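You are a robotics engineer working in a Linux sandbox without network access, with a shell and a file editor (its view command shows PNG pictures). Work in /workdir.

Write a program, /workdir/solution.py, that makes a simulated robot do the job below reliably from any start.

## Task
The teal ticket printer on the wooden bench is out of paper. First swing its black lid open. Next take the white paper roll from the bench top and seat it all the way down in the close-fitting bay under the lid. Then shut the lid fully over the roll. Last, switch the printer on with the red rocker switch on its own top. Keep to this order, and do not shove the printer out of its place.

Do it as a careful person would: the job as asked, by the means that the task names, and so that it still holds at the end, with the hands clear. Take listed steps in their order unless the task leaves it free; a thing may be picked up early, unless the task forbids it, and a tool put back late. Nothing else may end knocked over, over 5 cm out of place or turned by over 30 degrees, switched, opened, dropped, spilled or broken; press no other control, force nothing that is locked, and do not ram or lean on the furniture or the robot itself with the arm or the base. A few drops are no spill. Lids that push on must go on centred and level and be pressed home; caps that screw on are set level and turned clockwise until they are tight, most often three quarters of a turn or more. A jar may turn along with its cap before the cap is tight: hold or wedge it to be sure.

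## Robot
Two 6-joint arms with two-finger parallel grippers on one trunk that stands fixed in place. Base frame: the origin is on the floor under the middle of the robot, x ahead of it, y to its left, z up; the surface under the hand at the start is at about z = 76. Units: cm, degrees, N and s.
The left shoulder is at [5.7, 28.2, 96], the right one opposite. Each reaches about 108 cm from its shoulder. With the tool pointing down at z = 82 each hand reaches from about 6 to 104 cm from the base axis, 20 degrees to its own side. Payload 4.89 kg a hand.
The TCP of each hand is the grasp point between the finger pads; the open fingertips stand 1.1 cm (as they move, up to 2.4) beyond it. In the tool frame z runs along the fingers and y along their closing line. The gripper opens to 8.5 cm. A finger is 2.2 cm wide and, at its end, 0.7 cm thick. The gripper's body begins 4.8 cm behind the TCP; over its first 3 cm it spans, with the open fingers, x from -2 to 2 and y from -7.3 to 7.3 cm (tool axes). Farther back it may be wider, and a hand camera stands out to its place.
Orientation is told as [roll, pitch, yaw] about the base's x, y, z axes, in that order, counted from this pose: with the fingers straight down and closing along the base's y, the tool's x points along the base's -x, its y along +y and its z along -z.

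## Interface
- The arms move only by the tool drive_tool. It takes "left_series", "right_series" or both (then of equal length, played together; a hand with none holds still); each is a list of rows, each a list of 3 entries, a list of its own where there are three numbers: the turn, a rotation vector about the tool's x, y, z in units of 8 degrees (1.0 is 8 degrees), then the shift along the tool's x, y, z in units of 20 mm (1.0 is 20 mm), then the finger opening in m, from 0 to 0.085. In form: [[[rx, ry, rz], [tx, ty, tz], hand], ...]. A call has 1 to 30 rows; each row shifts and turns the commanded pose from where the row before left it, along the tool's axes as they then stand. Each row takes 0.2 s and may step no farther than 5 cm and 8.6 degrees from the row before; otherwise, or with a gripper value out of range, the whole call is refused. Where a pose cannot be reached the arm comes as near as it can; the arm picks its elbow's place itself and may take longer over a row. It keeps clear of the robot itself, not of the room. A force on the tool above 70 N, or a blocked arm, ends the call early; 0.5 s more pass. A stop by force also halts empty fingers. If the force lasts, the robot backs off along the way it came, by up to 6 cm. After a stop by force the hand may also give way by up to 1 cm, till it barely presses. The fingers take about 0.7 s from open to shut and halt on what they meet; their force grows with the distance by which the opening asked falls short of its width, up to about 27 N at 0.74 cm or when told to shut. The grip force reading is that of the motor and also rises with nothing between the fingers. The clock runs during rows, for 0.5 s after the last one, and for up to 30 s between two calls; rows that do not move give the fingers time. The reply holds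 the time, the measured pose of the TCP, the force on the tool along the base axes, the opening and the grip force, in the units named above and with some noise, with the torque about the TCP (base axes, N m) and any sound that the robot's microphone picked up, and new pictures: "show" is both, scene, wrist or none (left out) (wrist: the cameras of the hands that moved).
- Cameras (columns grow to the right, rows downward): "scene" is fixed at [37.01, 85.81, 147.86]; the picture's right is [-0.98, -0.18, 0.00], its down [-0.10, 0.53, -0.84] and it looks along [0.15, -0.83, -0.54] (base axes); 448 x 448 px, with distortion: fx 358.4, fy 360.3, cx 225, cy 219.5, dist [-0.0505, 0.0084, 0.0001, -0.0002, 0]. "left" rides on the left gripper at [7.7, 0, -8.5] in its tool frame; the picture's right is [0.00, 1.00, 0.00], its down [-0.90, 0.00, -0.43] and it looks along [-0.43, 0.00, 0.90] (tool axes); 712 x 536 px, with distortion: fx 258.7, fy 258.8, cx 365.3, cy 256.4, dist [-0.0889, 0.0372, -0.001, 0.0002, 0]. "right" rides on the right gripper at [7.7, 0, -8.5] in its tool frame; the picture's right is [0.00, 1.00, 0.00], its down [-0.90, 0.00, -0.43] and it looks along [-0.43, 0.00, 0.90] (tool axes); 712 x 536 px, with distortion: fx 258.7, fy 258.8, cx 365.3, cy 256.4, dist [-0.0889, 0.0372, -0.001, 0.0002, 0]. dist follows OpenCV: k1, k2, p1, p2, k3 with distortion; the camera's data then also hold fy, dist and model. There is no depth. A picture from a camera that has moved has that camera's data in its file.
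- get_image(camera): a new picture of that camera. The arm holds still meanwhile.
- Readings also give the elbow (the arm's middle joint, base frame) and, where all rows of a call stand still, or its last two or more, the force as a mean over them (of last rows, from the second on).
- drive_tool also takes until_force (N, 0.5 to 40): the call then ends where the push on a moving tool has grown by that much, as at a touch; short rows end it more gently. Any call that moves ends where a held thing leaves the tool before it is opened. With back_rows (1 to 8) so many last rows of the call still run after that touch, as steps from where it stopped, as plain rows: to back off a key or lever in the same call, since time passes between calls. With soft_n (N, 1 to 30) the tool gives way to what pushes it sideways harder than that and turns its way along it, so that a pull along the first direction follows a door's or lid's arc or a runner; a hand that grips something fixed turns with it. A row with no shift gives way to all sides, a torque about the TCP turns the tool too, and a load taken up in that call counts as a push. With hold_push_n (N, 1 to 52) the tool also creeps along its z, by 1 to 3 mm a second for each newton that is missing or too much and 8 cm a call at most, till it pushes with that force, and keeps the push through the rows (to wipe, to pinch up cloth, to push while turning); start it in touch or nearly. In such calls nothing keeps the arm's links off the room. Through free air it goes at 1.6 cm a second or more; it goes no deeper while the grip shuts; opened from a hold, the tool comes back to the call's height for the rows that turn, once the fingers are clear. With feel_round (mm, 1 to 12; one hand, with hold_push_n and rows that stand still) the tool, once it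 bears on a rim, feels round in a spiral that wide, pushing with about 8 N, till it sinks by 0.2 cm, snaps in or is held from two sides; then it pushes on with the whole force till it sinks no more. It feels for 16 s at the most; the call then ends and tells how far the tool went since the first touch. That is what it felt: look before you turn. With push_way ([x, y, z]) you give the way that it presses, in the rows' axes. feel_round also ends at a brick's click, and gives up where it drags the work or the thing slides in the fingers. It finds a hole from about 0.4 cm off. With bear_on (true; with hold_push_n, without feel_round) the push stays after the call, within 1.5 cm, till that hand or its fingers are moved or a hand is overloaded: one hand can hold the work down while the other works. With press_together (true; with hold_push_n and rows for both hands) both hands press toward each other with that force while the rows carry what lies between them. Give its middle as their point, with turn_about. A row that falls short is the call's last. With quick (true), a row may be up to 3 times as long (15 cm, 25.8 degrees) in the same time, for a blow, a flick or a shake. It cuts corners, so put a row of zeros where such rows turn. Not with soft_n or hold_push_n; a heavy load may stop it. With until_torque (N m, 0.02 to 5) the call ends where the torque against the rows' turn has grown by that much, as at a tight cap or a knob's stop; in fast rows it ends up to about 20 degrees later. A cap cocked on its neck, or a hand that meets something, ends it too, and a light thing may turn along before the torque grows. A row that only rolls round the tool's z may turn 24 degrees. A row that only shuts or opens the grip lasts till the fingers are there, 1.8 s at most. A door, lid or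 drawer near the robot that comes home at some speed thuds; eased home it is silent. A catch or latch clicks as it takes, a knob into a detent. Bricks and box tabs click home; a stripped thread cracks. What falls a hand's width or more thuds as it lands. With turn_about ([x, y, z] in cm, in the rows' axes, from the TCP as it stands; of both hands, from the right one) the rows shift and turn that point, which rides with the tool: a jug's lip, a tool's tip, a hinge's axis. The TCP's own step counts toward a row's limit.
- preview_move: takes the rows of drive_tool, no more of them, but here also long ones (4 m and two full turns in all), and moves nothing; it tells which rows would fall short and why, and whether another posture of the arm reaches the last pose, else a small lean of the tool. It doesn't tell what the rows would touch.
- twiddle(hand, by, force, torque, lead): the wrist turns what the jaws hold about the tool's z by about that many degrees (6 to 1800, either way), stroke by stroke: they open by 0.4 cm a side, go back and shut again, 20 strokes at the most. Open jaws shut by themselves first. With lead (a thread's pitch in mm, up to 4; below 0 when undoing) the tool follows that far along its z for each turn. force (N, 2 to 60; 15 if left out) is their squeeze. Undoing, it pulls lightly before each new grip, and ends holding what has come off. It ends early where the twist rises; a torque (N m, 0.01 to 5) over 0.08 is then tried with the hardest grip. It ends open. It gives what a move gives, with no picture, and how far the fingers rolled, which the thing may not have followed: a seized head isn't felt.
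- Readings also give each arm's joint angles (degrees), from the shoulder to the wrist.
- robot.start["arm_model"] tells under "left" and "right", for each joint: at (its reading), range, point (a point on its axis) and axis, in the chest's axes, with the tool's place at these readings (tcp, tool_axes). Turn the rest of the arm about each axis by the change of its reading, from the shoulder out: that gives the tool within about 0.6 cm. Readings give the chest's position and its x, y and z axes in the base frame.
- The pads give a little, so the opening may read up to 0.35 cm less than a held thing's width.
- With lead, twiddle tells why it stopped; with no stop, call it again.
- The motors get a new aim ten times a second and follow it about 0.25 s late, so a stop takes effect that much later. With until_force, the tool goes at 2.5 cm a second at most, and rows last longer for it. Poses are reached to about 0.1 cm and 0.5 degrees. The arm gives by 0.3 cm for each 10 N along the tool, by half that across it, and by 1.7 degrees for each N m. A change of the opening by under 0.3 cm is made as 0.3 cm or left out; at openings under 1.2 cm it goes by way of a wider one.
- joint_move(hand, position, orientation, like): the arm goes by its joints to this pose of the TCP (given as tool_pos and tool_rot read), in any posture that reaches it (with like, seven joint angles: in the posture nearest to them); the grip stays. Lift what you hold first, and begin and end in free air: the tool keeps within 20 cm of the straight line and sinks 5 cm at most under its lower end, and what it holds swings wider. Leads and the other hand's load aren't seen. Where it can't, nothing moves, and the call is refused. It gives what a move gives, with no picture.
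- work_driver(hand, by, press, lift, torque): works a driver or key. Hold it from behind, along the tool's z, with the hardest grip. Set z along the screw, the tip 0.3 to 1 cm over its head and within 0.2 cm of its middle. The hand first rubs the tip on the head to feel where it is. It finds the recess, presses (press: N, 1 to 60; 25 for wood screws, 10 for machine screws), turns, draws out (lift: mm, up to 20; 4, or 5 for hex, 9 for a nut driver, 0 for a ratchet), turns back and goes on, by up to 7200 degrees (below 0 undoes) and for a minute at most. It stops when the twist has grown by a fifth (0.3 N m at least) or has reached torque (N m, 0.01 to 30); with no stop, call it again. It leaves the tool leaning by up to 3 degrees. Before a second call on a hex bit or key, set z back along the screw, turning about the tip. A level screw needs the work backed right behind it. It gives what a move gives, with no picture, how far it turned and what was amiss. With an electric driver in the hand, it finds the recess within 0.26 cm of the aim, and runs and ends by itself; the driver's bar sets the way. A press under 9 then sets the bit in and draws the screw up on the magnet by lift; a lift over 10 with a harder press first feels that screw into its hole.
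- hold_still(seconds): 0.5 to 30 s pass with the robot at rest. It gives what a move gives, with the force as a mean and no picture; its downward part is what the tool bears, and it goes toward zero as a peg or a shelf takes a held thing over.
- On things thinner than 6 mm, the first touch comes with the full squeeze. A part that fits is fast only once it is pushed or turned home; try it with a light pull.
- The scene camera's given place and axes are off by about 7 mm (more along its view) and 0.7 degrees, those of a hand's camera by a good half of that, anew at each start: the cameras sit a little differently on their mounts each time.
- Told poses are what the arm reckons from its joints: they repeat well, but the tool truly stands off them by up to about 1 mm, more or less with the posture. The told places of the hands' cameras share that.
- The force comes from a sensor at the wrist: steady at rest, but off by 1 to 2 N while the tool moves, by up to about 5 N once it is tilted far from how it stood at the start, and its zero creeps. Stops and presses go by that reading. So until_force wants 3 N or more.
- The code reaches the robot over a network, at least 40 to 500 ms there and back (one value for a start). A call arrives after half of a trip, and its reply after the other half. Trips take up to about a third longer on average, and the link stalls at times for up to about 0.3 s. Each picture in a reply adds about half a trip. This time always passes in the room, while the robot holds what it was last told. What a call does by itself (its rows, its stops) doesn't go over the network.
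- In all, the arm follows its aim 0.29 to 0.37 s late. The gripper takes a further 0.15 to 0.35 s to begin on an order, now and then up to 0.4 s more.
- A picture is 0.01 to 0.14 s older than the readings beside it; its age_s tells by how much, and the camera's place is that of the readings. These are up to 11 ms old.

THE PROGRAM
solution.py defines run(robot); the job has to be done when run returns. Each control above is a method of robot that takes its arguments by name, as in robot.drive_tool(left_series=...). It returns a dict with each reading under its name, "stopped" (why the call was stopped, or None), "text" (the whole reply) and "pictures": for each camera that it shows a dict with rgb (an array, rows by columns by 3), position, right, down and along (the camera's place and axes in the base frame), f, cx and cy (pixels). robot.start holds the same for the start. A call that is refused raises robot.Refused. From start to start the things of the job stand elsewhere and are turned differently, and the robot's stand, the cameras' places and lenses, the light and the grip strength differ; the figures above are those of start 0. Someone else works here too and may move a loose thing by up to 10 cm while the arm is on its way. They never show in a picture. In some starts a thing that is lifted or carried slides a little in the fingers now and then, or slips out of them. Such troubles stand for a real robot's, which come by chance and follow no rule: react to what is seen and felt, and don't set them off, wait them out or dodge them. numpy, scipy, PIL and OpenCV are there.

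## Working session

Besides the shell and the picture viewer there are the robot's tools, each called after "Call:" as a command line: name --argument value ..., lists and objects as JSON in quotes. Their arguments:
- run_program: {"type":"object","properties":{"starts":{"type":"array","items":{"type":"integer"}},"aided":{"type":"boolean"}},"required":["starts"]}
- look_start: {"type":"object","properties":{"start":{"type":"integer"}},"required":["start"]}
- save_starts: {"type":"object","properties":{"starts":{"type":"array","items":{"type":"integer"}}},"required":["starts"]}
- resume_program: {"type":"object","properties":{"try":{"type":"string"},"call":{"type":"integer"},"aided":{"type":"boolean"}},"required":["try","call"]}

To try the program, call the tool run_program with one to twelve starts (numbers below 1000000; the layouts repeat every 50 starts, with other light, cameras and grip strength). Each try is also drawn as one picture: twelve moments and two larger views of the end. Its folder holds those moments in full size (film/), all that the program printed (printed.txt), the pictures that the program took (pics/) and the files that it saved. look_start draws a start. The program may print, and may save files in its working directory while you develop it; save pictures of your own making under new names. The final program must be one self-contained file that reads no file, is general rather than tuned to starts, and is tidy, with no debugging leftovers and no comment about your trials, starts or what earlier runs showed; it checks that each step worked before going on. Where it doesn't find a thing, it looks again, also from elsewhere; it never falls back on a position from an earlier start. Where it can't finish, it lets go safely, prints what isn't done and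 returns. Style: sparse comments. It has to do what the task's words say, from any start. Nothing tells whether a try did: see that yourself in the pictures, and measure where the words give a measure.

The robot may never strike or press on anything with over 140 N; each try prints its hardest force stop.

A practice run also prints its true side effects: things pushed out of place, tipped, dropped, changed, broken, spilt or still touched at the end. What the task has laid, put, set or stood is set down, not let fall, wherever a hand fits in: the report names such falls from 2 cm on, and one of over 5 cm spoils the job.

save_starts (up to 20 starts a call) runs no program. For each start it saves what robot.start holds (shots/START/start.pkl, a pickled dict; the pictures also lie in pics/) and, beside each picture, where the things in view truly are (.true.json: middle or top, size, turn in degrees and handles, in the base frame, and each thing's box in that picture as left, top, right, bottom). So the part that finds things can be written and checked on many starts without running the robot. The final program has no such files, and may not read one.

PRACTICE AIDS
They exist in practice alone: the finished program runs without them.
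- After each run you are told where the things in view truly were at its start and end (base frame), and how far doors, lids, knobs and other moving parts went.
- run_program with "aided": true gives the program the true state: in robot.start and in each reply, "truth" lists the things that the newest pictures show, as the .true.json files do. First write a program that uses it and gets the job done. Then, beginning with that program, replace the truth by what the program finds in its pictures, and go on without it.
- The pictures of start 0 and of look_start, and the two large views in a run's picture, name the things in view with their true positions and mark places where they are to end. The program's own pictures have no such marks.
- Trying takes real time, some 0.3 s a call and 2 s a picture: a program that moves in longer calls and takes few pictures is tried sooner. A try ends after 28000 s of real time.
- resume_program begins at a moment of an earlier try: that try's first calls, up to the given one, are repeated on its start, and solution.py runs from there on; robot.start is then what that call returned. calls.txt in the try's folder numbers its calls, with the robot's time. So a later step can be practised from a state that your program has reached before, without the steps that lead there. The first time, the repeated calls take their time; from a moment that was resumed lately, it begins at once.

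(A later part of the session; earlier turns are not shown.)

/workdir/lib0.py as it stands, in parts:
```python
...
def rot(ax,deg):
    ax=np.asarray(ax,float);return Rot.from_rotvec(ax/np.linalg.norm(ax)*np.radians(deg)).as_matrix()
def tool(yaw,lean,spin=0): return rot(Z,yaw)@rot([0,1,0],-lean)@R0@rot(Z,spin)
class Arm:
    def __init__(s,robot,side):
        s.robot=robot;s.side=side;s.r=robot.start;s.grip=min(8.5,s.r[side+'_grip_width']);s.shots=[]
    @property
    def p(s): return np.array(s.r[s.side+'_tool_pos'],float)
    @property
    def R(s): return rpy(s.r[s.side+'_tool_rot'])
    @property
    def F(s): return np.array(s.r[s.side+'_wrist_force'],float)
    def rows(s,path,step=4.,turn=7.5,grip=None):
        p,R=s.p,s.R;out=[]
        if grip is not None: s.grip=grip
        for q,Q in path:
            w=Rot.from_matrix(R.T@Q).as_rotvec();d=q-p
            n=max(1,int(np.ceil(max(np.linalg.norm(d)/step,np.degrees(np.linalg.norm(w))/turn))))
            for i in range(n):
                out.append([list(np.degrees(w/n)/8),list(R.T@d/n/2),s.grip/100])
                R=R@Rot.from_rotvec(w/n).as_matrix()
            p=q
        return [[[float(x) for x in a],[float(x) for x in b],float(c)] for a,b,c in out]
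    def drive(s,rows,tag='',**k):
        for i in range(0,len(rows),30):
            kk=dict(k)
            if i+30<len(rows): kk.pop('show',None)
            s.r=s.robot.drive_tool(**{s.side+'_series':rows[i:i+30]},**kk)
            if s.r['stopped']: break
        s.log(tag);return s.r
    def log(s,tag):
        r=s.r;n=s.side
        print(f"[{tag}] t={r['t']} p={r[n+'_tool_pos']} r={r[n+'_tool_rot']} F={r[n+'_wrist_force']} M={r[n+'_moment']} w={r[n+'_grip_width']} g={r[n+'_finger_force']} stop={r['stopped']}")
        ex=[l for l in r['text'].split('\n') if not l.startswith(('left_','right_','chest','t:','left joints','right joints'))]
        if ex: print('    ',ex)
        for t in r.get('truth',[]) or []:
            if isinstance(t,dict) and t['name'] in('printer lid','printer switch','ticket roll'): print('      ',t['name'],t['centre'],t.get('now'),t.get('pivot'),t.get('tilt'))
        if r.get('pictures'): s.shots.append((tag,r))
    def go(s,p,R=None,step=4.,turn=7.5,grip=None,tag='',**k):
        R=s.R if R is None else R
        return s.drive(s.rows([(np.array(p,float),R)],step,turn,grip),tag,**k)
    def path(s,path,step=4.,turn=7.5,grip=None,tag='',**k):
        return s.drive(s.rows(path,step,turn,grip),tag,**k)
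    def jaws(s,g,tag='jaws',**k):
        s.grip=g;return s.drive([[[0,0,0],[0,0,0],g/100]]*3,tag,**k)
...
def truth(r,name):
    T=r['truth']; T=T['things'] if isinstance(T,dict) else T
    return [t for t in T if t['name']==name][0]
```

```bash
cd /workdir; grep -v "joints allow\|roll\|switch" runs/005_start0/printed.txt | uniq; ls runs/005_start0/pics/*.png runs/005_start0/film
```

```text
[] t=2.9 p=[72.23, 20.31, 105.37] r=[9.9, 0.1, -74.9] F=[-0.4, -2.0, 0.4] M=[0.25, -0.05, 0.04] w=6.04 g=0.0 stop=None
       printer lid [88.8, 19.6, 85.4] -0.0 [94.8, 21.2, 85.4] None
[a] t=6.2 p=[82.18, 17.81, 96.32] r=[0.2, 10.0, -165.2] F=[-0.2, -1.6, -1.1] M=[0.21, -0.07, 0.03] w=6.04 g=0.1 stop=None
       printer lid [88.8, 19.6, 85.4] -0.0 [94.8, 21.2, 85.4] None
[b] t=10.2 p=[83.38, 18.16, 88.38] r=[-0.3, 10.1, -165.1] F=[-0.2, -1.6, 0.4] M=[0.21, -0.02, 0.03] w=6.04 g=0.1 stop=None
       printer lid [88.8, 19.6, 85.4] -0.0 [94.8, 21.2, 85.4] None
[r0] t=13.3 p=[73.72, 9.55, 94.81] r=[0.0, -54.8, 55.2] F=[0.0, -0.7, -3.5] M=[0.33, -0.31, 0.08] w=0.0 g=22.0 stop=None
       printer lid [88.8, 19.6, 85.4] -0.0 [94.8, 21.2, 85.4] None
every row is in reach
[r1] t=15.4 p=[78.66, 16.27, 88.1] r=[-0.3, -55.1, 55.1] F=[-0.5, -0.7, -3.7] M=[0.34, -0.37, 0.05] w=0.0 g=22.5 stop=None
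       printer lid [88.8, 19.6, 85.4] -0.0 [94.8, 21.2, 85.4] None
[r2] t=17.4 p=[78.53, 16.23, 87.09] r=[-0.3, -55.1, 55.1] F=[0.1, -0.1, -3.1] M=[0.34, -0.35, 0.07] w=0.0 g=21.6 stop=stopped in row 6 (right hand): the force on the tool changed by as much as was asked; the commanded pose now lies on the row's line, as far along as the tool got
     ["stopped in row 6 (right hand): the force on the tool changed by as much as was asked; the commanded pose now lies on the row's line, as far along as the tool got"]
       printer lid [88.8, 19.6, 85.4] -0.0 [94.8, 21.2, 85.4] None
[press] t=20.3 p=[78.5, 16.2, 87.05] r=[-0.8, -56.4, 55.5] F=[-0.7, -2.2, 19.7] M=[0.5, -0.51, 0.0] w=0.0 g=16.7 stop=None
       printer lid [88.8, 19.6, 85.4] -0.0 [94.8, 21.2, 85.4] None
[jaws] t=22.3 p=[83.34, 18.1, 88.4] r=[-0.3, 10.1, -165.1] F=[-2.5, -1.5, -0.3] M=[0.2, 0.01, -0.14] w=4.0 g=26.7 stop=None
       printer lid [88.8, 19.6, 85.4] 0.0 [94.8, 21.2, 85.4] None
[R] t=22.3 p=[78.5, 16.2, 87.05] r=[-0.8, -56.4, 55.5] F=[-0.4, -2.5, 19.4] M=[0.54, -0.5, 0.03] w=0.0 g=17.2 stop=None
       printer lid [88.8, 19.6, 85.4] 0.0 [94.8, 21.2, 85.4] None
[phi2] t=23.7 p=[83.35, 18.11, 88.42] r=[-0.3, 9.8, -165.1] F=[-4.1, -4.1, -5.3] M=[0.36, 0.11, 0.18] w=4.0 g=27.5 stop=None
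       printer lid [88.8, 19.6, 85.5] 0.1 [94.8, 21.2, 85.4] None
[R] t=23.7 p=[78.5, 16.2, 87.05] r=[-0.8, -56.4, 55.5] F=[-0.1, -2.2, 19.6] M=[0.52, -0.48, 0.02] w=0.0 g=16.9 stop=None
       printer lid [88.8, 19.6, 85.5] 0.1 [94.8, 21.2, 85.4] None
[phi4] t=25.4 p=[83.54, 18.19, 89.64] r=[0.4, 9.7, -164.9] F=[-9.8, -3.0, 0.4] M=[0.12, 0.02, 0.11] w=4.0 g=27.2 stop=None
       printer lid [88.8, 19.6, 86.1] 6.2 [94.8, 21.2, 85.4] None
[R] t=25.4 p=[78.5, 16.2, 87.05] r=[-0.8, -56.4, 55.6] F=[0.2, -2.2, 19.2] M=[0.5, -0.51, 0.03] w=0.0 g=16.6 stop=None
       printer lid [88.8, 19.6, 86.1] 6.2 [94.8, 21.2, 85.4] None
[phi6] t=26.4 p=[83.53, 18.17, 89.59] r=[0.2, 9.6, -164.9] F=[-15.7, -3.4, 2.3] M=[-0.09, 0.13, 0.09] w=4.0 g=27.1 stop=None
       printer lid [88.8, 19.6, 86.1] 6.0 [94.8, 21.2, 85.4] None
[R] t=26.4 p=[78.5, 16.2, 87.05] r=[-0.9, -56.4, 55.6] F=[0.5, -2.1, 18.6] M=[0.52, -0.53, 0.05] w=0.0 g=17.4 stop=None
       printer lid [88.8, 19.6, 86.1] 6.0 [94.8, 21.2, 85.4] None
[phi8] t=27.7 p=[83.64, 18.21, 89.99] r=[-0.1, 9.6, -164.9] F=[-20.0, -3.8, 2.2] M=[0.0, 0.28, 0.13] w=4.0 g=26.6 stop=None
       printer lid [88.9, 19.6, 86.3] 7.9 [94.8, 21.2, 85.4] None
[R] t=27.7 p=[78.5, 16.2, 87.05] r=[-0.9, -56.4, 55.6] F=[0.8, -1.9, 18.8] M=[0.5, -0.52, 0.03] w=0.0 g=17.0 stop=None
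       printer lid [88.9, 19.6, 86.3] 7.9 [94.8, 21.2, 85.4] None
[phi10] t=29.1 p=[83.86, 18.28, 90.45] r=[-0.1, 10.1, -164.9] F=[-20.6, -3.4, 3.9] M=[-0.02, 0.39, 0.06] w=4.0 g=27.1 stop=None
       printer lid [88.9, 19.6, 86.6] 10.5 [94.8, 21.2, 85.4] None
[R] t=29.1 p=[78.5, 16.2, 87.05] r=[-0.9, -56.4, 55.6] F=[0.9, -2.0, 18.9] M=[0.51, -0.51, 0.02] w=0.0 g=17.2 stop=None
       printer lid [88.9, 19.6, 86.6] 10.5 [94.8, 21.2, 85.4] None
[phi12] t=30.3 p=[83.95, 18.28, 90.67] r=[-0.1, 9.9, -165.3] F=[-21.2, -3.5, 4.3] M=[-0.06, 0.43, 0.19] w=4.0 g=26.4 stop=None
       printer lid [88.9, 19.6, 86.7] 11.7 [94.8, 21.2, 85.4] None
[R] t=30.3 p=[78.5, 16.2, 87.05] r=[-0.9, -56.4, 55.6] F=[0.9, -1.8, 18.9] M=[0.49, -0.5, 0.0] w=0.0 g=16.2 stop=None
       printer lid [88.9, 19.6, 86.7] 11.7 [94.8, 21.2, 85.4] None
runs/005_start0/pics/000_left.png
runs/005_start0/pics/000_right.png
runs/005_start0/pics/000_scene.png
runs/005_start0/pics/002_left.png
runs/005_start0/pics/002_scene.png
runs/005_start0/pics/003_left.png
runs/005_start0/pics/003_scene.png
runs/005_start0/pics/004_right.png
runs/005_start0/pics/004_scene.png
runs/005_start0/pics/006_right.png
runs/005_start0/pics/006_scene.png
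runs/005_start0/pics/007_right.png
runs/005_start0/pics/007_scene.png
runs/005_start0/pics/008_right.png
runs/005_start0/pics/008_scene.png
runs/005_start0/pics/009_left.png
runs/005_start0/pics/009_scene.png
runs/005_start0/pics/010_left.png
runs/005_start0/pics/011_left.png
runs/005_start0/pics/012_left.png
runs/005_start0/pics/013_left.png
runs/005_start0/pics/015_left.png
runs/005_start0/pics/016_left.png

runs/005_start0/film:
00_0s.png
01_6s.png
02_10s.png
03_10s.png
04_13s.png
05_15s.png
06_17s.png
07_20s.png
08_22s.png
09_22s.png
10_28s.png
11_30s.png
```

View /workdir/runs/005_start0/film.png

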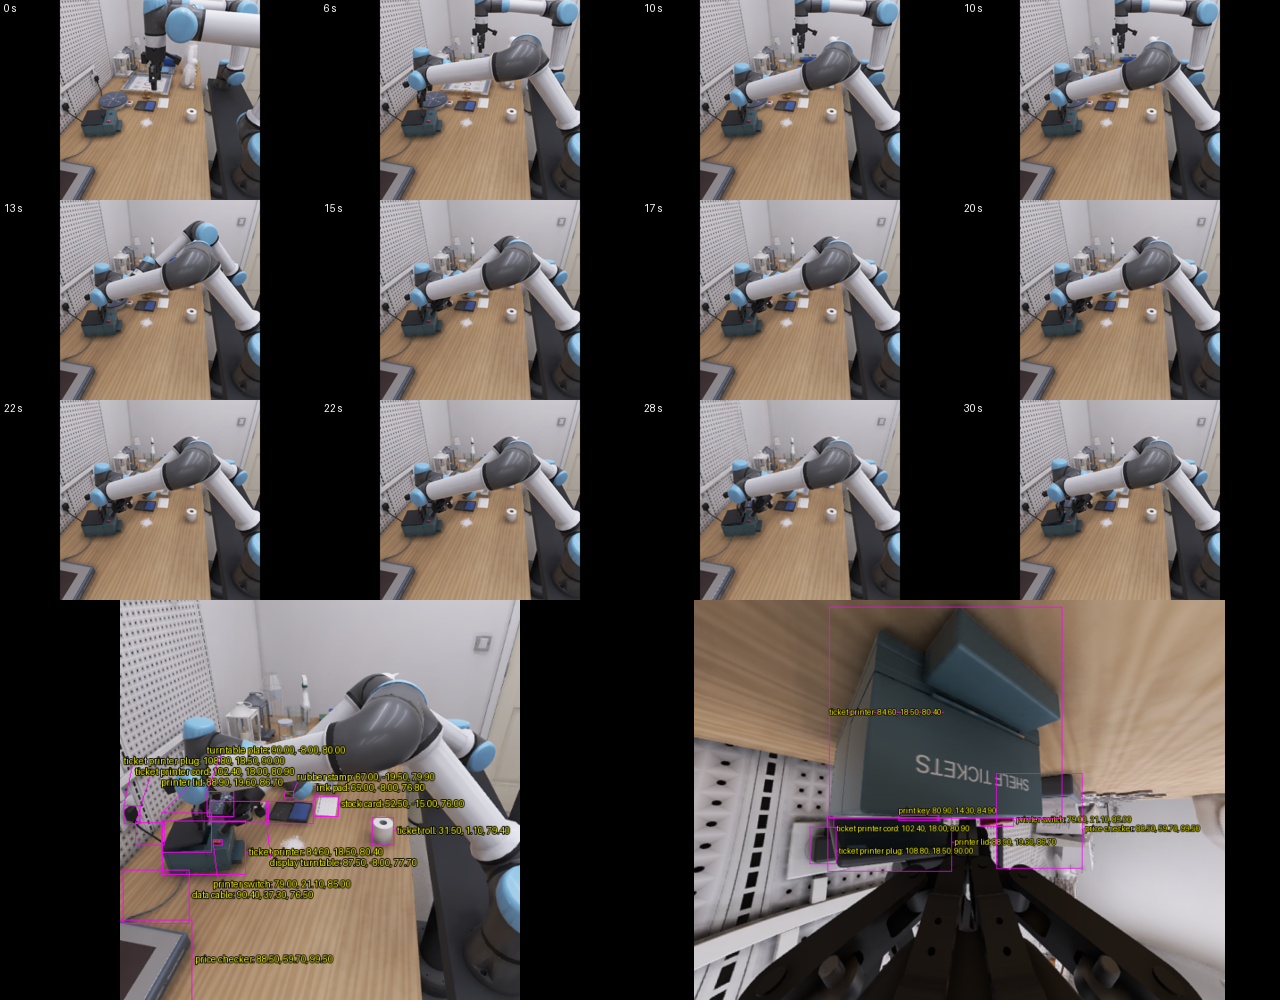

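```bash
cd /workdir; python3 - <<'E'
s=open('lib0.py').read()
s=s.replace("s.shots=[]\n","s.shots=[];s.sync()\n    def sync(s): s.cp,s.cR=s.p,s.R\n",1)
s=s.replace("p,R=s.p,s.R;out=[]","p,R=s.cp,s.cR;out=[]")
s=s.replace("R=s.R if R is None else R","R=s.cR if R is None else R")
s=s.replace("""            if s.r['stopped']: break
""","""            if s.r['stopped']: s.sync();break
            for a,b,c in rows[i:i+30]:
                s.cp=s.cp+s.cR@b*2; s.cR=s.cR@Rot.from_rotvec(np.radians(8)*np.array(a)).as_matrix()
""")
s=s.replace("""stop={r['stopped']}")""","""err={(s.p-s.cp).round(2)} stop={bool(r['stopped'])}")""")
s=s.replace("if isinstance(t,dict) and t['name'] in('printer lid','printer switch','ticket roll')","if isinstance(t,dict) and t['name'] in WATCH")
s=s.replace("class Arm:","WATCH=['printer lid']\nclass Arm:")
open('lib0.py','w').write(s)
E
cat > main.py <<'E'
def run(robot):
    l=truth(robot.start,'printer lid');piv=np.array(l['pivot']);v=np.array(l['axis']);v/=np.linalg.norm(v);u=np.cross(v,Z)
    yaw=np.degrees(np.arctan2(u[1],u[0]))
    P=lambda a,b,c: piv+a*u+b*v+c*Z
    def lid(phi,a,b,c): return piv+rot(v,phi)@(a*u+b*v+c*Z)
    L=Arm(robot,'left');Rt=Arm(robot,'right')
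    def pose(phi,lean,back=0):
        R=tool(yaw,lean,180); return lid(phi,-11.5,0,1.6)-R@[-0.0,0,1.4+back],R
    L.go(P(-22,5,20),tool(yaw,10,90),grip=6)
    L.go(*pose(0,15,8),grip=6,show='both',tag='a')
    L.go(*pose(0,15),step=1,until_force=5,tag='b')
    RR=tool(yaw+40,55)
    tip=lambda h: P(-16,0.3,-.6+h)-RR@[1.1,0,2.4]
    Rt.go(tip(2)-10*RR[:,2],RR,grip=0,tag='r0')
    Rt.go(tip(1),RR,step=2,tag='r1')
    Rt.go(tip(-1),RR,step=.3,until_force=4,tag='r2')
    Rt.drive([[[0,0,0],[0,0,0],0]]*5,tag='press',hold_push_n=20,push_way=[float(x) for x in RR.T@-Z],bear_on=True)
    L.jaws(0)
    for phi in [1,2,2.5,3,3.5,4,5,6,8,10,20,30,40,50]:
        L.go(*pose(phi,15),step=.4,turn=2,tag=f'phi{phi}');Rt.r=L.r
    L.jaws(6,show='both')
    L.go(*pose(50,15,4),tag='back',show='both')
    Rt.sync()
    Rt.go(tip(2),RR,show='wrist')
    Rt.go(tip(5)-10*RR[:,2],RR,show='both')
E
cat lib0.py main.py > solution.py
```

```text
(no output)
```

Call:
run_program --starts '[0]' --aided true

```text
start 0: the program ran to its end; ended at 44 s after 26 calls; force stops 0; side effects: none; picture: runs/006_start0/film.png
truly, at the start (base frame, cm): printer lid middle [88.8, 19.6, 85.4], turned to -0.0 degrees (shut 0.0, open 100.0); ticket roll middle [31.5, 1.1, 79.4], turned 11.0 degrees; printer switch middle [79.0, 21.1, 85.0], turned to 9.0 degrees (shut 9.0, open -9.0); rubber stamp middle [67.0, -19.5, 79.9], turned 0.0 degrees; stock card middle [52.5, -15.0, 76.0], turned -87.0 degrees; ink pad middle [65.0, -8.0, 76.8], turned -90.0 degrees
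truly, at the end (base frame, cm): printer lid middle [88.8, 19.6, 85.7], turned to 2.6 degrees (shut 0.0, open 100.0); ticket roll middle [31.5, 1.1, 79.4], turned 11.0 degrees; printer switch middle [79.0, 21.1, 85.0], turned to 9.0 degrees (shut 9.0, open -9.0); print key middle [80.9, 14.3, 84.9], slid to -0.0 (shut 0.0, open 0.2); ticket printer middle [84.6, 18.5, 80.4], turned -75.0 degrees; ticket printer plug middle [108.8, 18.5, 90.0], turned -90.0 degrees; ticket printer cord middle [102.4, 18.0, 80.9]; turntable switch middle [76.9, -8.0, 78.8], turned to 9.0 degrees (shut 9.0, open -9.0); ink pad middle [65.0, -8.0, 76.8], turned -90.0 degrees; turntable plate middle [90.0, -8.0, 80.0], turned to -0.0 degrees (shut 0.0, open 360.0); display turntable middle [87.5, -8.0, 77.7], turned -90.0 degrees; data cable middle [90.4, 37.3, 76.5]; rubber stamp middle [67.0, -19.5, 79.9], turned 0.0 degrees; price checker plug middle [108.8, 46.0, 90.0], turned -90.0 degrees; stock card middle [52.5, -15.0, 76.0], turned -87.0 degrees; price checker switch middle [99.2, 50.5, 80.7], turned to 9.0 degrees (shut 9.0, open -9.0)
truly, parts that move: printer lid turns from 0 (shut) to 100 (open) degrees: -0 at the start, -0 to 50.4 on the way, 2.6 at the end; printer switch turns from 9 (shut) to -9 (open) degrees: 9 at the start, 9 to 9 on the way, 9 at the end; print key slides from 0 (shut) to 2 (open) mm: -0 at the start, -0 to -0 on the way, -0 at the end; turntable switch turns from 9 (shut) to -9 (open) degrees: 9 at the start, 9 to 9 on the way, 9 at the end; turntable plate turns from 0 (shut) to 360 (open) degrees: -0 at the start, -0 to -0 on the way, -0 at the end; price checker switch turns from 9 (shut) to -9 (open) degrees: 9 at the start, 9 to 9 on the way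, 9 at the end
.14, 0.18] w=4.0 g=26.4 err=[-0.15 -0.04  0.02] stop=False
       printer lid [88.8, 19.6, 85.9] 4.5 [94.8, 21.2, 85.4] None
[phi6] t=27.5 p=[83.43, 18.15, 89.51] r=[-0.1, 14.8, -164.8] F=[-1.8, -1.5, -2.9] M=[0.31, 0.1, 0.24] w=4.0 g=26.7 err=[-0.13 -0.04 -0.04] stop=False
       printer lid [88.8, 19.6, 86.0] 5.1 [94.8, 21.2, 85.4] None
[phi8] t=28.6 p=[83.5, 18.16, 89.91] r=[0.0, 14.7, -164.8] F=[-2.6, -1.8, -2.5] M=[0.12, 0.22, 0.03] w=4.0 g=26.9 err=[-0.17 -0.06 -0.03] stop=False
       printer lid [88.9, 19.6, 86.2] 7.3 [94.8, 21.2, 85.4] None
[phi10] t=29.7 p=[83.56, 18.2, 90.27] r=[0.0, 14.7, -164.8] F=[-2.3, -4.7, -2.9] M=[0.19, 0.09, 0.03] w=4.0 g=27.0 err=[-0.22 -0.05 -0.05] stop=False
       printer lid [88.9, 19.6, 86.4] 8.9 [94.8, 21.2, 85.4] None
[phi20] t=31.6 p=[84.28, 18.38, 92.26] r=[0.0, 14.5, -164.8] F=[-4.3, -3.3, -1.6] M=[-0.02, 0.36, -0.01] w=4.0 g=27.3 err=[-0.26 -0.07  0.07] stop=False
       printer lid [89.2, 19.7, 87.5] 19.5 [94.8, 21.2, 85.4] None
[phi30] t=33.5 p=[85.24, 18.65, 94.11] r=[0.0, 14.1, -164.8] F=[-9.0, -4.1, 0.7] M=[-0.01, 0.51, 0.05] w=4.0 g=26.9 err=[-0.36 -0.08  0.22] stop=False
       printer lid [89.6, 19.8, 88.5] 29.5 [94.8, 21.2, 85.4] None
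[phi40] t=35.4 p=[86.46, 18.99, 95.78] r=[0.0, 14.0, -164.8] F=[-10.3, -3.5, 4.4] M=[-0.08, 0.59, 0.1] w=4.0 g=26.7 err=[-0.47 -0.1   0.41] stop=False
       printer lid [90.2, 20.0, 89.4] 39.6 [94.8, 21.2, 85.4] None
[phi50] t=37.3 p=[88.08, 19.41, 97.32] r=[0.0, 14.3, -164.8] F=[-10.9, -3.0, 8.2] M=[0.05, 0.37, 0.06] w=4.0 g=26.4 err=[-0.41 -0.1   0.73] stop=False
       printer lid [91.0, 20.2, 90.2] 50.4 [94.8, 21.2, 85.4] None
[jaws] t=40.7 p=[88.14, 19.43, 97.26] r=[0.1, 15.1, -164.8] F=[0.3, -1.5, -0.5] M=[0.19, 0.01, 0.05] w=6.08 g=0.1 err=[-0.35 -0.08  0.67] stop=False
       printer lid [88.8, 19.6, 85.7] 2.6 [94.8, 21.2, 85.4] None
[back] t=41.7 p=[87.37, 19.22, 100.43] r=[0.1, 15.1, -164.8] F=[-0.1, -1.9, -1.9] M=[0.26, -0.1, 0.05] w=6.04 g=0.1 err=[-0.12 -0.02 -0.02] stop=False
       printer lid [88.8, 19.6, 85.7] 2.6 [94.8, 21.2, 85.4] None
[] t=42.8 p=[78.59, 16.28, 87.69] r=[1.1, -53.9, 54.2] F=[-0.5, -0.4, -3.6] M=[0.32, -0.35, 0.02] w=0.0 g=22.1 err=[ 0.09  0.03 -1.39] stop=False
       printer lid [88.8, 19.6, 85.7] 2.6 [94.8, 21.2, 85.4] None
[] t=44.1 p=[74.02, 9.72, 96.53] r=[0.9, -53.6, 54.2] F=[0.0, -0.6, -3.7] M=[0.34, -0.31, 0.07] w=0.0 g=22.3 err=[ 0.22  0.18 -1.28] stop=False
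       printer lid [88.8, 19.6, 85.7] 2.6 [94.8, 21.2, 85.4] None
```

```bash
cd /workdir; cat $(ls -d runs/* | tail -1)/printed.txt
```

```text
[] t=2.9 p=[72.23, 20.31, 105.37] r=[9.9, 0.1, -74.9] F=[-0.4, -2.0, 0.4] M=[0.25, -0.05, 0.04] w=6.04 g=0.0 err=[-0.03 -0.02 -0.03] stop=False
       printer lid [88.8, 19.6, 85.4] -0.0 [94.8, 21.2, 85.4] None
[a] t=6.2 p=[81.31, 17.58, 96.09] r=[-0.2, 14.9, -165.0] F=[-0.3, -2.0, -1.2] M=[0.26, -0.09, 0.06] w=6.04 g=0.1 err=[-0.03 -0.01  0.01] stop=False
       printer lid [88.8, 19.6, 85.4] -0.0 [94.8, 21.2, 85.4] None
[b] t=10.2 p=[83.25, 18.17, 88.35] r=[-0.2, 15.0, -164.8] F=[0.0, -1.5, 0.2] M=[0.18, -0.01, 0.06] w=6.04 g=0.1 err=[-0.09  0.04 -0.  ] stop=False
       printer lid [88.8, 19.6, 85.4] -0.0 [94.8, 21.2, 85.4] None
[r0] t=13.1 p=[73.71, 9.52, 94.85] r=[-0.1, -54.8, 55.1] F=[-0.4, -0.2, -3.9] M=[0.33, -0.36, 0.01] w=0.0 g=21.7 err=[-0.09 -0.02  0.04] stop=False
       printer lid [88.8, 19.6, 85.4] -0.0 [94.8, 21.2, 85.4] None
[r1] t=15.0 p=[78.49, 16.27, 88.04] r=[0.0, -54.9, 55.0] F=[-0.8, -0.4, -3.7] M=[0.34, -0.39, 0.0] w=0.0 g=22.0 err=[-0.01  0.02 -0.04] stop=False
       printer lid [88.8, 19.6, 85.4] -0.0 [94.8, 21.2, 85.4] None
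[r2] t=16.8 p=[78.48, 16.28, 87.06] r=[0.0, -54.9, 55.0] F=[0.0, -0.3, -2.9] M=[0.32, -0.34, 0.05] w=0.0 g=16.9 err=[0. 0. 0.] stop=True
     ["stopped in row 6 (right hand): the force on the tool changed by as much as was asked; the commanded pose now lies on the row's line, as far along as the tool got"]
       printer lid [88.8, 19.6, 85.4] -0.0 [94.8, 21.2, 85.4] None
[press] t=18.4 p=[78.44, 16.24, 87.02] r=[-0.8, -56.3, 55.7] F=[-1.7, -0.9, 19.4] M=[0.59, -0.55, -0.07] w=0.0 g=17.2 err=[-0.04 -0.04 -0.04] stop=False
       printer lid [88.8, 19.6, 85.4] -0.0 [94.8, 21.2, 85.4] None
[jaws] t=20.2 p=[83.24, 18.09, 88.44] r=[0.0, 15.3, -164.8] F=[2.9, -1.3, -0.8] M=[0.03, -0.13, -0.27] w=4.0 g=26.5 err=[-0.1  -0.04  0.09] stop=False
       printer lid [88.8, 19.6, 85.4] -0.0 [94.8, 21.2, 85.4] None
[phi1] t=21.1 p=[83.25, 18.09, 88.45] r=[0.0, 15.1, -164.8] F=[1.3, -5.7, -3.5] M=[0.58, 0.08, 0.08] w=4.0 g=27.1 err=[-0.12 -0.05 -0.1 ] stop=False
       printer lid [88.8, 19.6, 85.4] 0.0 [94.8, 21.2, 85.4] None
[phi2] t=22.0 p=[83.25, 18.09, 88.46] r=[0.0, 15.0, -164.8] F=[1.1, -4.7, -8.1] M=[-0.25, -0.1, -0.2] w=4.0 g=27.0 err=[-0.15 -0.06 -0.29] stop=False
       printer lid [88.8, 19.6, 85.5] 0.1 [94.8, 21.2, 85.4] None
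[phi2.5] t=22.9 p=[83.26, 18.09, 88.47] r=[0.0, 14.9, -164.8] F=[2.0, -6.2, -8.9] M=[0.59, 0.2, 0.44] w=4.0 g=26.4 err=[-0.16 -0.06 -0.38] stop=False
       printer lid [88.8, 19.6, 85.5] 0.1 [94.8, 21.2, 85.4] None
[phi3] t=23.8 p=[83.26, 18.1, 88.48] r=[0.0, 14.9, -164.8] F=[-0.3, -3.4, -12.7] M=[0.25, 0.13, 0.33] w=4.0 g=26.5 err=[-0.18 -0.05 -0.47] stop=False
       printer lid [88.8, 19.6, 85.5] 0.1 [94.8, 21.2, 85.4] None
[phi3.5] t=24.8 p=[83.26, 18.1, 88.49] r=[-0.1, 14.8, -164.8] F=[-1.7, -2.6, -14.8] M=[0.07, 0.15, -0.14] w=4.0 g=26.7 err=[-0.2  -0.06 -0.56] stop=False
       printer lid [88.8, 19.6, 85.5] 0.1 [94.8, 21.2, 85.4] None
[phi4] t=25.7 p=[83.37, 18.14, 89.42] r=[0.0, 15.3, -164.8] F=[-3.0, -0.9, 0.0] M=[0.13, -0.05, 0.05] w=4.0 g=27.1 err=[-0.11 -0.02  0.27] stop=False
       printer lid [88.8, 19.6, 86.0] 4.7 [94.8, 21.2, 85.4] None
[phi5] t=26.6 p=[83.37, 18.14, 89.37] r=[0.0, 15.1, -164.8] F=[-1.2, -2.2, -1.1] M=[0.57, 0.14, 0.18] w=4.0 g=26.4 err=[-0.15 -0.04  0.02] stop=False
       printer lid [88.8, 19.6, 85.9] 4.5 [94.8, 21.2, 85.4] None
[phi6] t=27.5 p=[83.43, 18.15, 89.51] r=[-0.1, 14.8, -164.8] F=[-1.8, -1.5, -2.9] M=[0.31, 0.1, 0.24] w=4.0 g=26.7 err=[-0.13 -0.04 -0.04] stop=False
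       printer lid [88.8, 19.6, 86.0] 5.1 [94.8, 21.2, 85.4] None
[phi8] t=28.6 p=[83.5, 18.16, 89.91] r=[0.0, 14.7, -164.8] F=[-2.6, -1.8, -2.5] M=[0.12, 0.22, 0.03] w=4.0 g=26.9 err=[-0.17 -0.06 -0.03] stop=False
       printer lid [88.9, 19.6, 86.2] 7.3 [94.8, 21.2, 85.4] None
[phi10] t=29.7 p=[83.56, 18.2, 90.27] r=[0.0, 14.7, -164.8] F=[-2.3, -4.7, -2.9] M=[0.19, 0.09, 0.03] w=4.0 g=27.0 err=[-0.22 -0.05 -0.05] stop=False
       printer lid [88.9, 19.6, 86.4] 8.9 [94.8, 21.2, 85.4] None
[phi20] t=31.6 p=[84.28, 18.38, 92.26] r=[0.0, 14.5, -164.8] F=[-4.3, -3.3, -1.6] M=[-0.02, 0.36, -0.01] w=4.0 g=27.3 err=[-0.26 -0.07  0.07] stop=False
       printer lid [89.2, 19.7, 87.5] 19.5 [94.8, 21.2, 85.4] None
[phi30] t=33.5 p=[85.24, 18.65, 94.11] r=[0.0, 14.1, -164.8] F=[-9.0, -4.1, 0.7] M=[-0.01, 0.51, 0.05] w=4.0 g=26.9 err=[-0.36 -0.08  0.22] stop=False
       printer lid [89.6, 19.8, 88.5] 29.5 [94.8, 21.2, 85.4] None
[phi40] t=35.4 p=[86.46, 18.99, 95.78] r=[0.0, 14.0, -164.8] F=[-10.3, -3.5, 4.4] M=[-0.08, 0.59, 0.1] w=4.0 g=26.7 err=[-0.47 -0.1   0.41] stop=False
       printer lid [90.2, 20.0, 89.4] 39.6 [94.8, 21.2, 85.4] None
[phi50] t=37.3 p=[88.08, 19.41, 97.32] r=[0.0, 14.3, -164.8] F=[-10.9, -3.0, 8.2] M=[0.05, 0.37, 0.06] w=4.0 g=26.4 err=[-0.41 -0.1   0.73] stop=False
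       printer lid [91.0, 20.2, 90.2] 50.4 [94.8, 21.2, 85.4] None
[jaws] t=40.7 p=[88.14, 19.43, 97.26] r=[0.1, 15.1, -164.8] F=[0.3, -1.5, -0.5] M=[0.19, 0.01, 0.05] w=6.08 g=0.1 err=[-0.35 -0.08  0.67] stop=False
       printer lid [88.8, 19.6, 85.7] 2.6 [94.8, 21.2, 85.4] None
[back] t=41.7 p=[87.37, 19.22, 100.43] r=[0.1, 15.1, -164.8] F=[-0.1, -1.9, -1.9] M=[0.26, -0.1, 0.05] w=6.04 g=0.1 err=[-0.12 -0.02 -0.02] stop=False
       printer lid [88.8, 19.6, 85.7] 2.6 [94.8, 21.2, 85.4] None
[] t=42.8 p=[78.59, 16.28, 87.69] r=[1.1, -53.9, 54.2] F=[-0.5, -0.4, -3.6] M=[0.32, -0.35, 0.02] w=0.0 g=22.1 err=[ 0.09  0.03 -1.39] stop=False
       printer lid [88.8, 19.6, 85.7] 2.6 [94.8, 21.2, 85.4] None
[] t=44.1 p=[74.02, 9.72, 96.53] r=[0.9, -53.6, 54.2] F=[0.0, -0.6, -3.7] M=[0.34, -0.31, 0.07] w=0.0 g=22.3 err=[ 0.22  0.18 -1.28] stop=False
       printer lid [88.8, 19.6, 85.7] 2.6 [94.8, 21.2, 85.4] None
```

```bash
cd /workdir; cat > main.py <<'E'
WATCH[:]=[]
def run(robot):
    l=truth(robot.start,'printer lid');piv=np.array(l['pivot'])+[-.03,.02,0];yaw=15;u=rot(Z,yaw)[:,0];v=np.cross(Z,u)
    B=np.array([u,v,Z])
    P=lambda a,b,c: piv+a*u+b*v+c*Z
    L=Arm(robot,'left')
    def probe(name,a,d,R,g):
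        a=np.array(a,float);d=np.array(d,float)
        L.go(P(a[0],a[1],7),R,grip=g);L.go(P(*a),R);L.sync();L.go(P(*a),R)
        r=L.go(P(*(a+d)),R,step=.1,until_force=3)
        print('   PROBE',name,(B@(L.p-piv)).round(2),bool(r['stopped']),(B@L.F).round(1))
        L.go(P(*a),R);L.go(P(a[0],a[1],7),R)
    R=tool(yaw,0)
    L.go(P(-20,0,12),R,grip=0)
    probe('deck closed',(-15.5,.5,2.6),(0,0,-1.5),R,0)
    probe('lid closed',(-8,0,3.6),(0,0,-1.5),R,0)
    probe('lid w4',(-8,0,3.6),(0,0,-1.5),R,4)
    probe('lid w6.4',(-8,0,3.2),(0,0,-1.5),R,6.4)
    probe('tab top',(-11.5,0,5.5),(0,0,-2),R,0)
    probe('tab front',(-14,0,3.6),(2,0,0),R,0)
    probe('tab back',(-9,0,3.6),(-2,0,0),R,0)
    probe('lid front',(-14.5,0,2.2),(2,0,0),R,0)
    probe('tab left',(-11.5,3.7,4.1),(0,-2,0),R,0)
    probe('tab left deep',(-11.5,4.2,3.2),(0,-2.5,0),R,0)
    probe('tab right',(-11.5,-3.7,4.1),(0,2,0),R,0)
    probe('body left .7',(-15,8.5,1.1),(0,-2,0),R,0)
    probe('body left 1.5',(-15,8.8,.3),(0,-2,0),R,0)
    probe('body left 2.5',(-15,9,-.7),(0,-2,0),R,0)
    probe('body left 3.3',(-15,9.3,-1.5),(0,-2.5,0),R,0)
    probe('body right .7',(-15,-8.5,1.1),(0,2,0),R,0)
    probe('body front',(-20,0,1.1),(2,0,0),R,0)
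E
cat lib0.py main.py > solution.py
```

```text
(no output)
```

Call:
run_program --starts '[0]' --aided true

```text
start 0: the program ran to its end; ended at 139 s after 103 calls; force stops 0; side effects: none; picture: runs/007_start0/film.png
truly, at the start (base frame, cm): printer lid middle [88.8, 19.6, 85.4], turned to -0.0 degrees (shut 0.0, open 100.0); ticket roll middle [31.5, 1.1, 79.4], turned 11.0 degrees; printer switch middle [79.0, 21.1, 85.0], turned to 9.0 degrees (shut 9.0, open -9.0); rubber stamp middle [67.0, -19.5, 79.9], turned 0.0 degrees; stock card middle [52.5, -15.0, 76.0], turned -87.0 degrees; ink pad middle [65.0, -8.0, 76.8], turned -90.0 degrees
truly, at the end (base frame, cm): printer lid middle [88.8, 19.6, 85.4], turned to -0.0 degrees (shut 0.0, open 100.0); ticket roll middle [31.5, 1.1, 79.4], turned 11.0 degrees; printer switch middle [79.0, 21.1, 85.0], turned to 9.0 degrees (shut 9.0, open -9.0); print key middle [80.9, 14.3, 84.9], slid to -0.0 (shut 0.0, open 0.2); ticket printer middle [84.6, 18.5, 80.4], turned -75.0 degrees; turntable switch middle [76.9, -8.0, 78.8], turned to 9.0 degrees (shut 9.0, open -9.0); ticket printer cord middle [102.4, 18.0, 80.9]; data cable middle [90.4, 37.3, 76.5]; turntable plate middle [90.0, -8.0, 80.0], turned to -0.0 degrees (shut 0.0, open 360.0); ink pad middle [65.0, -8.0, 76.8], turned -90.0 degrees; display turntable middle [87.5, -8.0, 77.7], turned -90.0 degrees; ticket printer plug middle [108.8, 18.5, 90.0], turned -90.0 degrees; rubber stamp middle [67.0, -19.5, 79.9], turned 0.0 degrees; stock card middle [52.5, -15.0, 76.0], turned -87.0 degrees; price checker switch middle [99.2, 50.5, 80.7], turned to 9.0 degrees (shut 9.0, open -9.0); price checker plug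 middle [108.8, 46.0, 90.0], turned -90.0 degrees
truly, parts that move: printer lid turns from 0 (shut) to 100 (open) degrees: -0 at the start, -0 to -0 on the way, -0 at the end; printer switch turns from 9 (shut) to -9 (open) degrees: 9 at the start, 9 to 9 on the way, 9 at the end; print key slides from 0 (shut) to 2 (open) mm: -0 at the start, -0 to -0 on the way, -0 at the end; turntable switch turns from 9 (shut) to -9 (open) degrees: 9 at the start, 9 to 9 on the way, 9 at the end; turntable plate turns from 0 (shut) to 360 (open) degrees: -0 at the start, -0 to -0 on the way, -0 at the end; price checker switch turns from 9 (shut) to -9 (open) degrees: 9 at the start, 9 to 9 on the way, 9 at the end
1.4 ] True [ 0.4 -0.6 -0.7]
[] t=120.7 p=[77.83, 26.3, 83.84] r=[0.0, -0.2, 15.3] F=[0.2, -0.7, -0.2] M=[0.1, 0.03, -0.01] w=0.0 g=20.0 err=[-0.04 -0.02 -0.06] stop=False
[] t=122.0 p=[77.83, 26.24, 92.33] r=[0.0, -0.2, 15.3] F=[0.1, -1.3, -1.5] M=[0.18, 0.01, -0.02] w=0.0 g=20.9 err=[-0.04 -0.08 -0.07] stop=False
[] t=123.7 p=[82.48, 9.06, 92.36] r=[0.2, -0.2, 15.3] F=[0.7, -1.3, -0.1] M=[0.16, 0.12, 0.0] w=0.0 g=21.6 err=[-0.   -0.07 -0.04] stop=False
[] t=124.8 p=[82.55, 9.12, 86.44] r=[0.0, -0.2, 15.3] F=[-0.4, -1.2, -1.1] M=[0.17, -0.06, -0.01] w=0.0 g=21.2 err=[ 0.07 -0.01 -0.06] stop=False
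[] t=125.7 p=[82.54, 9.12, 86.45] r=[0.0, -0.2, 15.3] F=[-0.1, -0.9, -1.2] M=[0.12, -0.02, -0.01] w=0.0 g=20.9 err=[ 0.06 -0.01 -0.05] stop=False
[] t=128.1 p=[82.32, 9.65, 86.54] r=[0.0, -0.2, 15.3] F=[0.1, -1.5, -0.9] M=[0.16, 0.0, -0.02] w=0.0 g=20.5 err=[0. 0. 0.] stop=True
     ["stopped in row 9 (left hand): the force on the tool changed by as much as was asked; the commanded pose now lies on the row's line, as far along as the tool got"]
   PROBE body right .7 [-15.02  -7.95   1.14] True [-0.3 -1.5 -0.9]
[] t=129.0 p=[82.54, 9.16, 86.4] r=[0.1, 0.3, 14.8] F=[-0.1, -0.7, -1.2] M=[0.1, -0.01, -0.02] w=0.0 g=20.7 err=[ 0.06  0.03 -0.1 ] stop=False
[] t=130.1 p=[82.52, 9.2, 92.34] r=[0.1, 0.2, 14.8] F=[0.2, -0.8, -1.6] M=[0.11, 0.02, -0.01] w=0.0 g=21.0 err=[ 0.04  0.07 -0.06] stop=False
[] t=131.4 p=[75.48, 16.11, 92.38] r=[-0.1, 0.2, 14.8] F=[0.9, -0.7, -1.1] M=[0.11, 0.11, -0.02] w=0.0 g=21.2 err=[ 0.03  0.07 -0.02] stop=False
[] t=132.5 p=[75.48, 16.09, 86.47] r=[0.1, 0.3, 14.8] F=[0.2, -1.0, 0.1] M=[0.13, 0.02, -0.01] w=0.0 g=20.4 err=[ 0.03  0.05 -0.03] stop=False
[] t=133.4 p=[75.53, 16.02, 86.49] r=[0.0, -0.3, 14.8] F=[-0.2, -0.4, -0.1] M=[0.05, -0.04, -0.01] w=0.0 g=20.8 err=[ 0.08 -0.02 -0.01] stop=False
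[] t=136.6 p=[76.34, 16.28, 86.48] r=[0.0, -0.2, 14.8] F=[-0.3, -0.5, -1.6] M=[0.05, 0.05, -0.01] w=0.0 g=20.8 err=[0. 0. 0.] stop=True
     ["stopped in row 12 (left hand): the force on the tool changed by as much as was asked; the commanded pose now lies on the row's line, as far along as the tool got"]
   PROBE body front [-19.08  -0.     1.08] True [-0.4 -0.4 -1.6]
[] t=137.5 p=[75.43, 16.03, 86.54] r=[0.1, 0.3, 15.4] F=[0.8, -1.1, -0.8] M=[0.16, 0.12, -0.03] w=0.0 g=20.2 err=[-0.02 -0.01  0.04] stop=False
[] t=138.6 p=[75.47, 16.0, 92.38] r=[0.1, 0.2, 15.3] F=[0.1, 0.0, -0.4] M=[-0.01, 0.02, -0.02] w=0.0 g=20.4 err=[ 0.02 -0.04 -0.02] stop=False
```

```bash
cd /workdir; grep PROBE $(ls -d runs/* | tail -1)/printed.txt
```

```text
   PROBE deck closed [-15.51   0.53   1.8 ] True [ 0.3 -1.   0.1]
   PROBE lid closed [-7.98  0.02  2.89] True [-0.9 -0.7  0.2]
   PROBE lid w4 [-8.02  0.02  2.78] True [ 0.5 -0.6  0.2]
   PROBE lid w6.4 [-8.    0.    2.29] True [ 0.1 -1.1  0.1]
   PROBE tab top [-11.56   0.05   4.69] True [-0.  -0.9  0.5]
   PROBE tab front [-1.298e+01 -1.000e-02  3.530e+00] True [-0.7 -1.6 -0.6]
   PROBE tab back [-9.98  0.01  3.55] True [ 0.1 -1.6 -0.6]
   PROBE lid front [-13.1    0.02   2.16] True [-1.3 -1.4 -1. ]
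   PROBE tab left [-11.51   3.06   4.02] True [-0.8  0.1 -0.7]
   PROBE tab left deep [-11.52   3.22   3.14] True [-0.1  0.5 -0.7]
   PROBE tab right [-11.5   -3.12   4.07] True [-0.1 -1.1 -1.1]
   PROBE body left .7 [-15.02   7.85   1.1 ] True [ 0.2 -0.1 -0.8]
   PROBE body left 1.5 [-14.97   8.02   0.23] True [-0.1 -0.3 -0.1]
   PROBE body left 2.5 [-14.98   8.01  -0.71] True [ 0.5 -0.  -1.4]
   PROBE body left 3.3 [-14.99   8.07  -1.4 ] True [ 0.4 -0.6 -0.7]
   PROBE body right .7 [-15.02  -7.95   1.14] True [-0.3 -1.5 -0.9]
   PROBE body front [-19.08  -0.     1.08] True [-0.4 -0.4 -1.6]
```

```bash
cd /workdir; cat > main.py <<'E'
def run(robot):
    l=truth(robot.start,'printer lid');piv=np.array(l['pivot'])+[-.03,.02,0];yaw=15;u=rot(Z,yaw)[:,0];v=np.cross(Z,u)
    B=np.array([u,v,Z])
    P=lambda a,b,c: piv+a*u+b*v+c*Z
    def lid(phi,a,b,c): return piv+rot(v,phi)@(a*u+b*v+c*Z)
    L=Arm(robot,'left');Rt=Arm(robot,'right')
    def pose(phi,lean,back=0):
        R=tool(yaw,lean,180); return lid(phi,-11.55,0,1.8)-R@[-0.6,0,1.64+back],R
    L.go(P(-22,5,20),tool(yaw,10,90),grip=6)
    L.go(*pose(0,15,5),grip=6,show='both',tag='a')
    L.go(*pose(0,15),step=1,until_force=5,tag='b')
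    RR=tool(yaw+40,55)
    tip=lambda h: P(-16,0.3,-.6+h)-RR@[1.1,0,2.4]
    Rt.go(tip(2)-10*RR[:,2],RR,grip=0,tag='r0')
    Rt.go(tip(1),RR,step=2,tag='r1')
    Rt.go(tip(-1),RR,step=.3,until_force=4,tag='r2')
    Rt.drive([[[0,0,0],[0,0,0],0]]*5,tag='press',hold_push_n=20,push_way=[float(x) for x in RR.T@-Z],bear_on=True)
    L.jaws(0)
    lean=lambda phi: np.interp(phi,[0,45,97],[15,15,38])
    last=0
    for phi in [8,20,30,40,50,60,70,80,90,97]:
        L.path([pose(a,lean(a)) for a in np.linspace(last,phi,5)[1:]],step=1,turn=4,tag=f'phi{phi}',show='both' if phi in(50,80,97) else 'none');last=phi
        print('    radial',(rot(v,phi).T@L.F@B.T).round(1))
    L.jaws(6,show='both')
    L.go(*pose(97,38,5),tag='back',show='both')
    Rt.go(Rt.cp+3*Z,RR,show='wrist')
    Rt.go(Rt.cp-20*RR[:,2],RR,show='both')
    L.go(P(-14,0,18),tool(yaw,20,90),show='both',grip=8.5)
    L.go(P(-8,0,10),tool(yaw,10,0),show='both')
    L.go(P(-12,0,8),tool(yaw,20,0),show='both')
    L.go(P(-4,0,16),tool(yaw,15,0),show='both')
E
cat lib0.py main.py > solution.py
```

```text
(no output)
```

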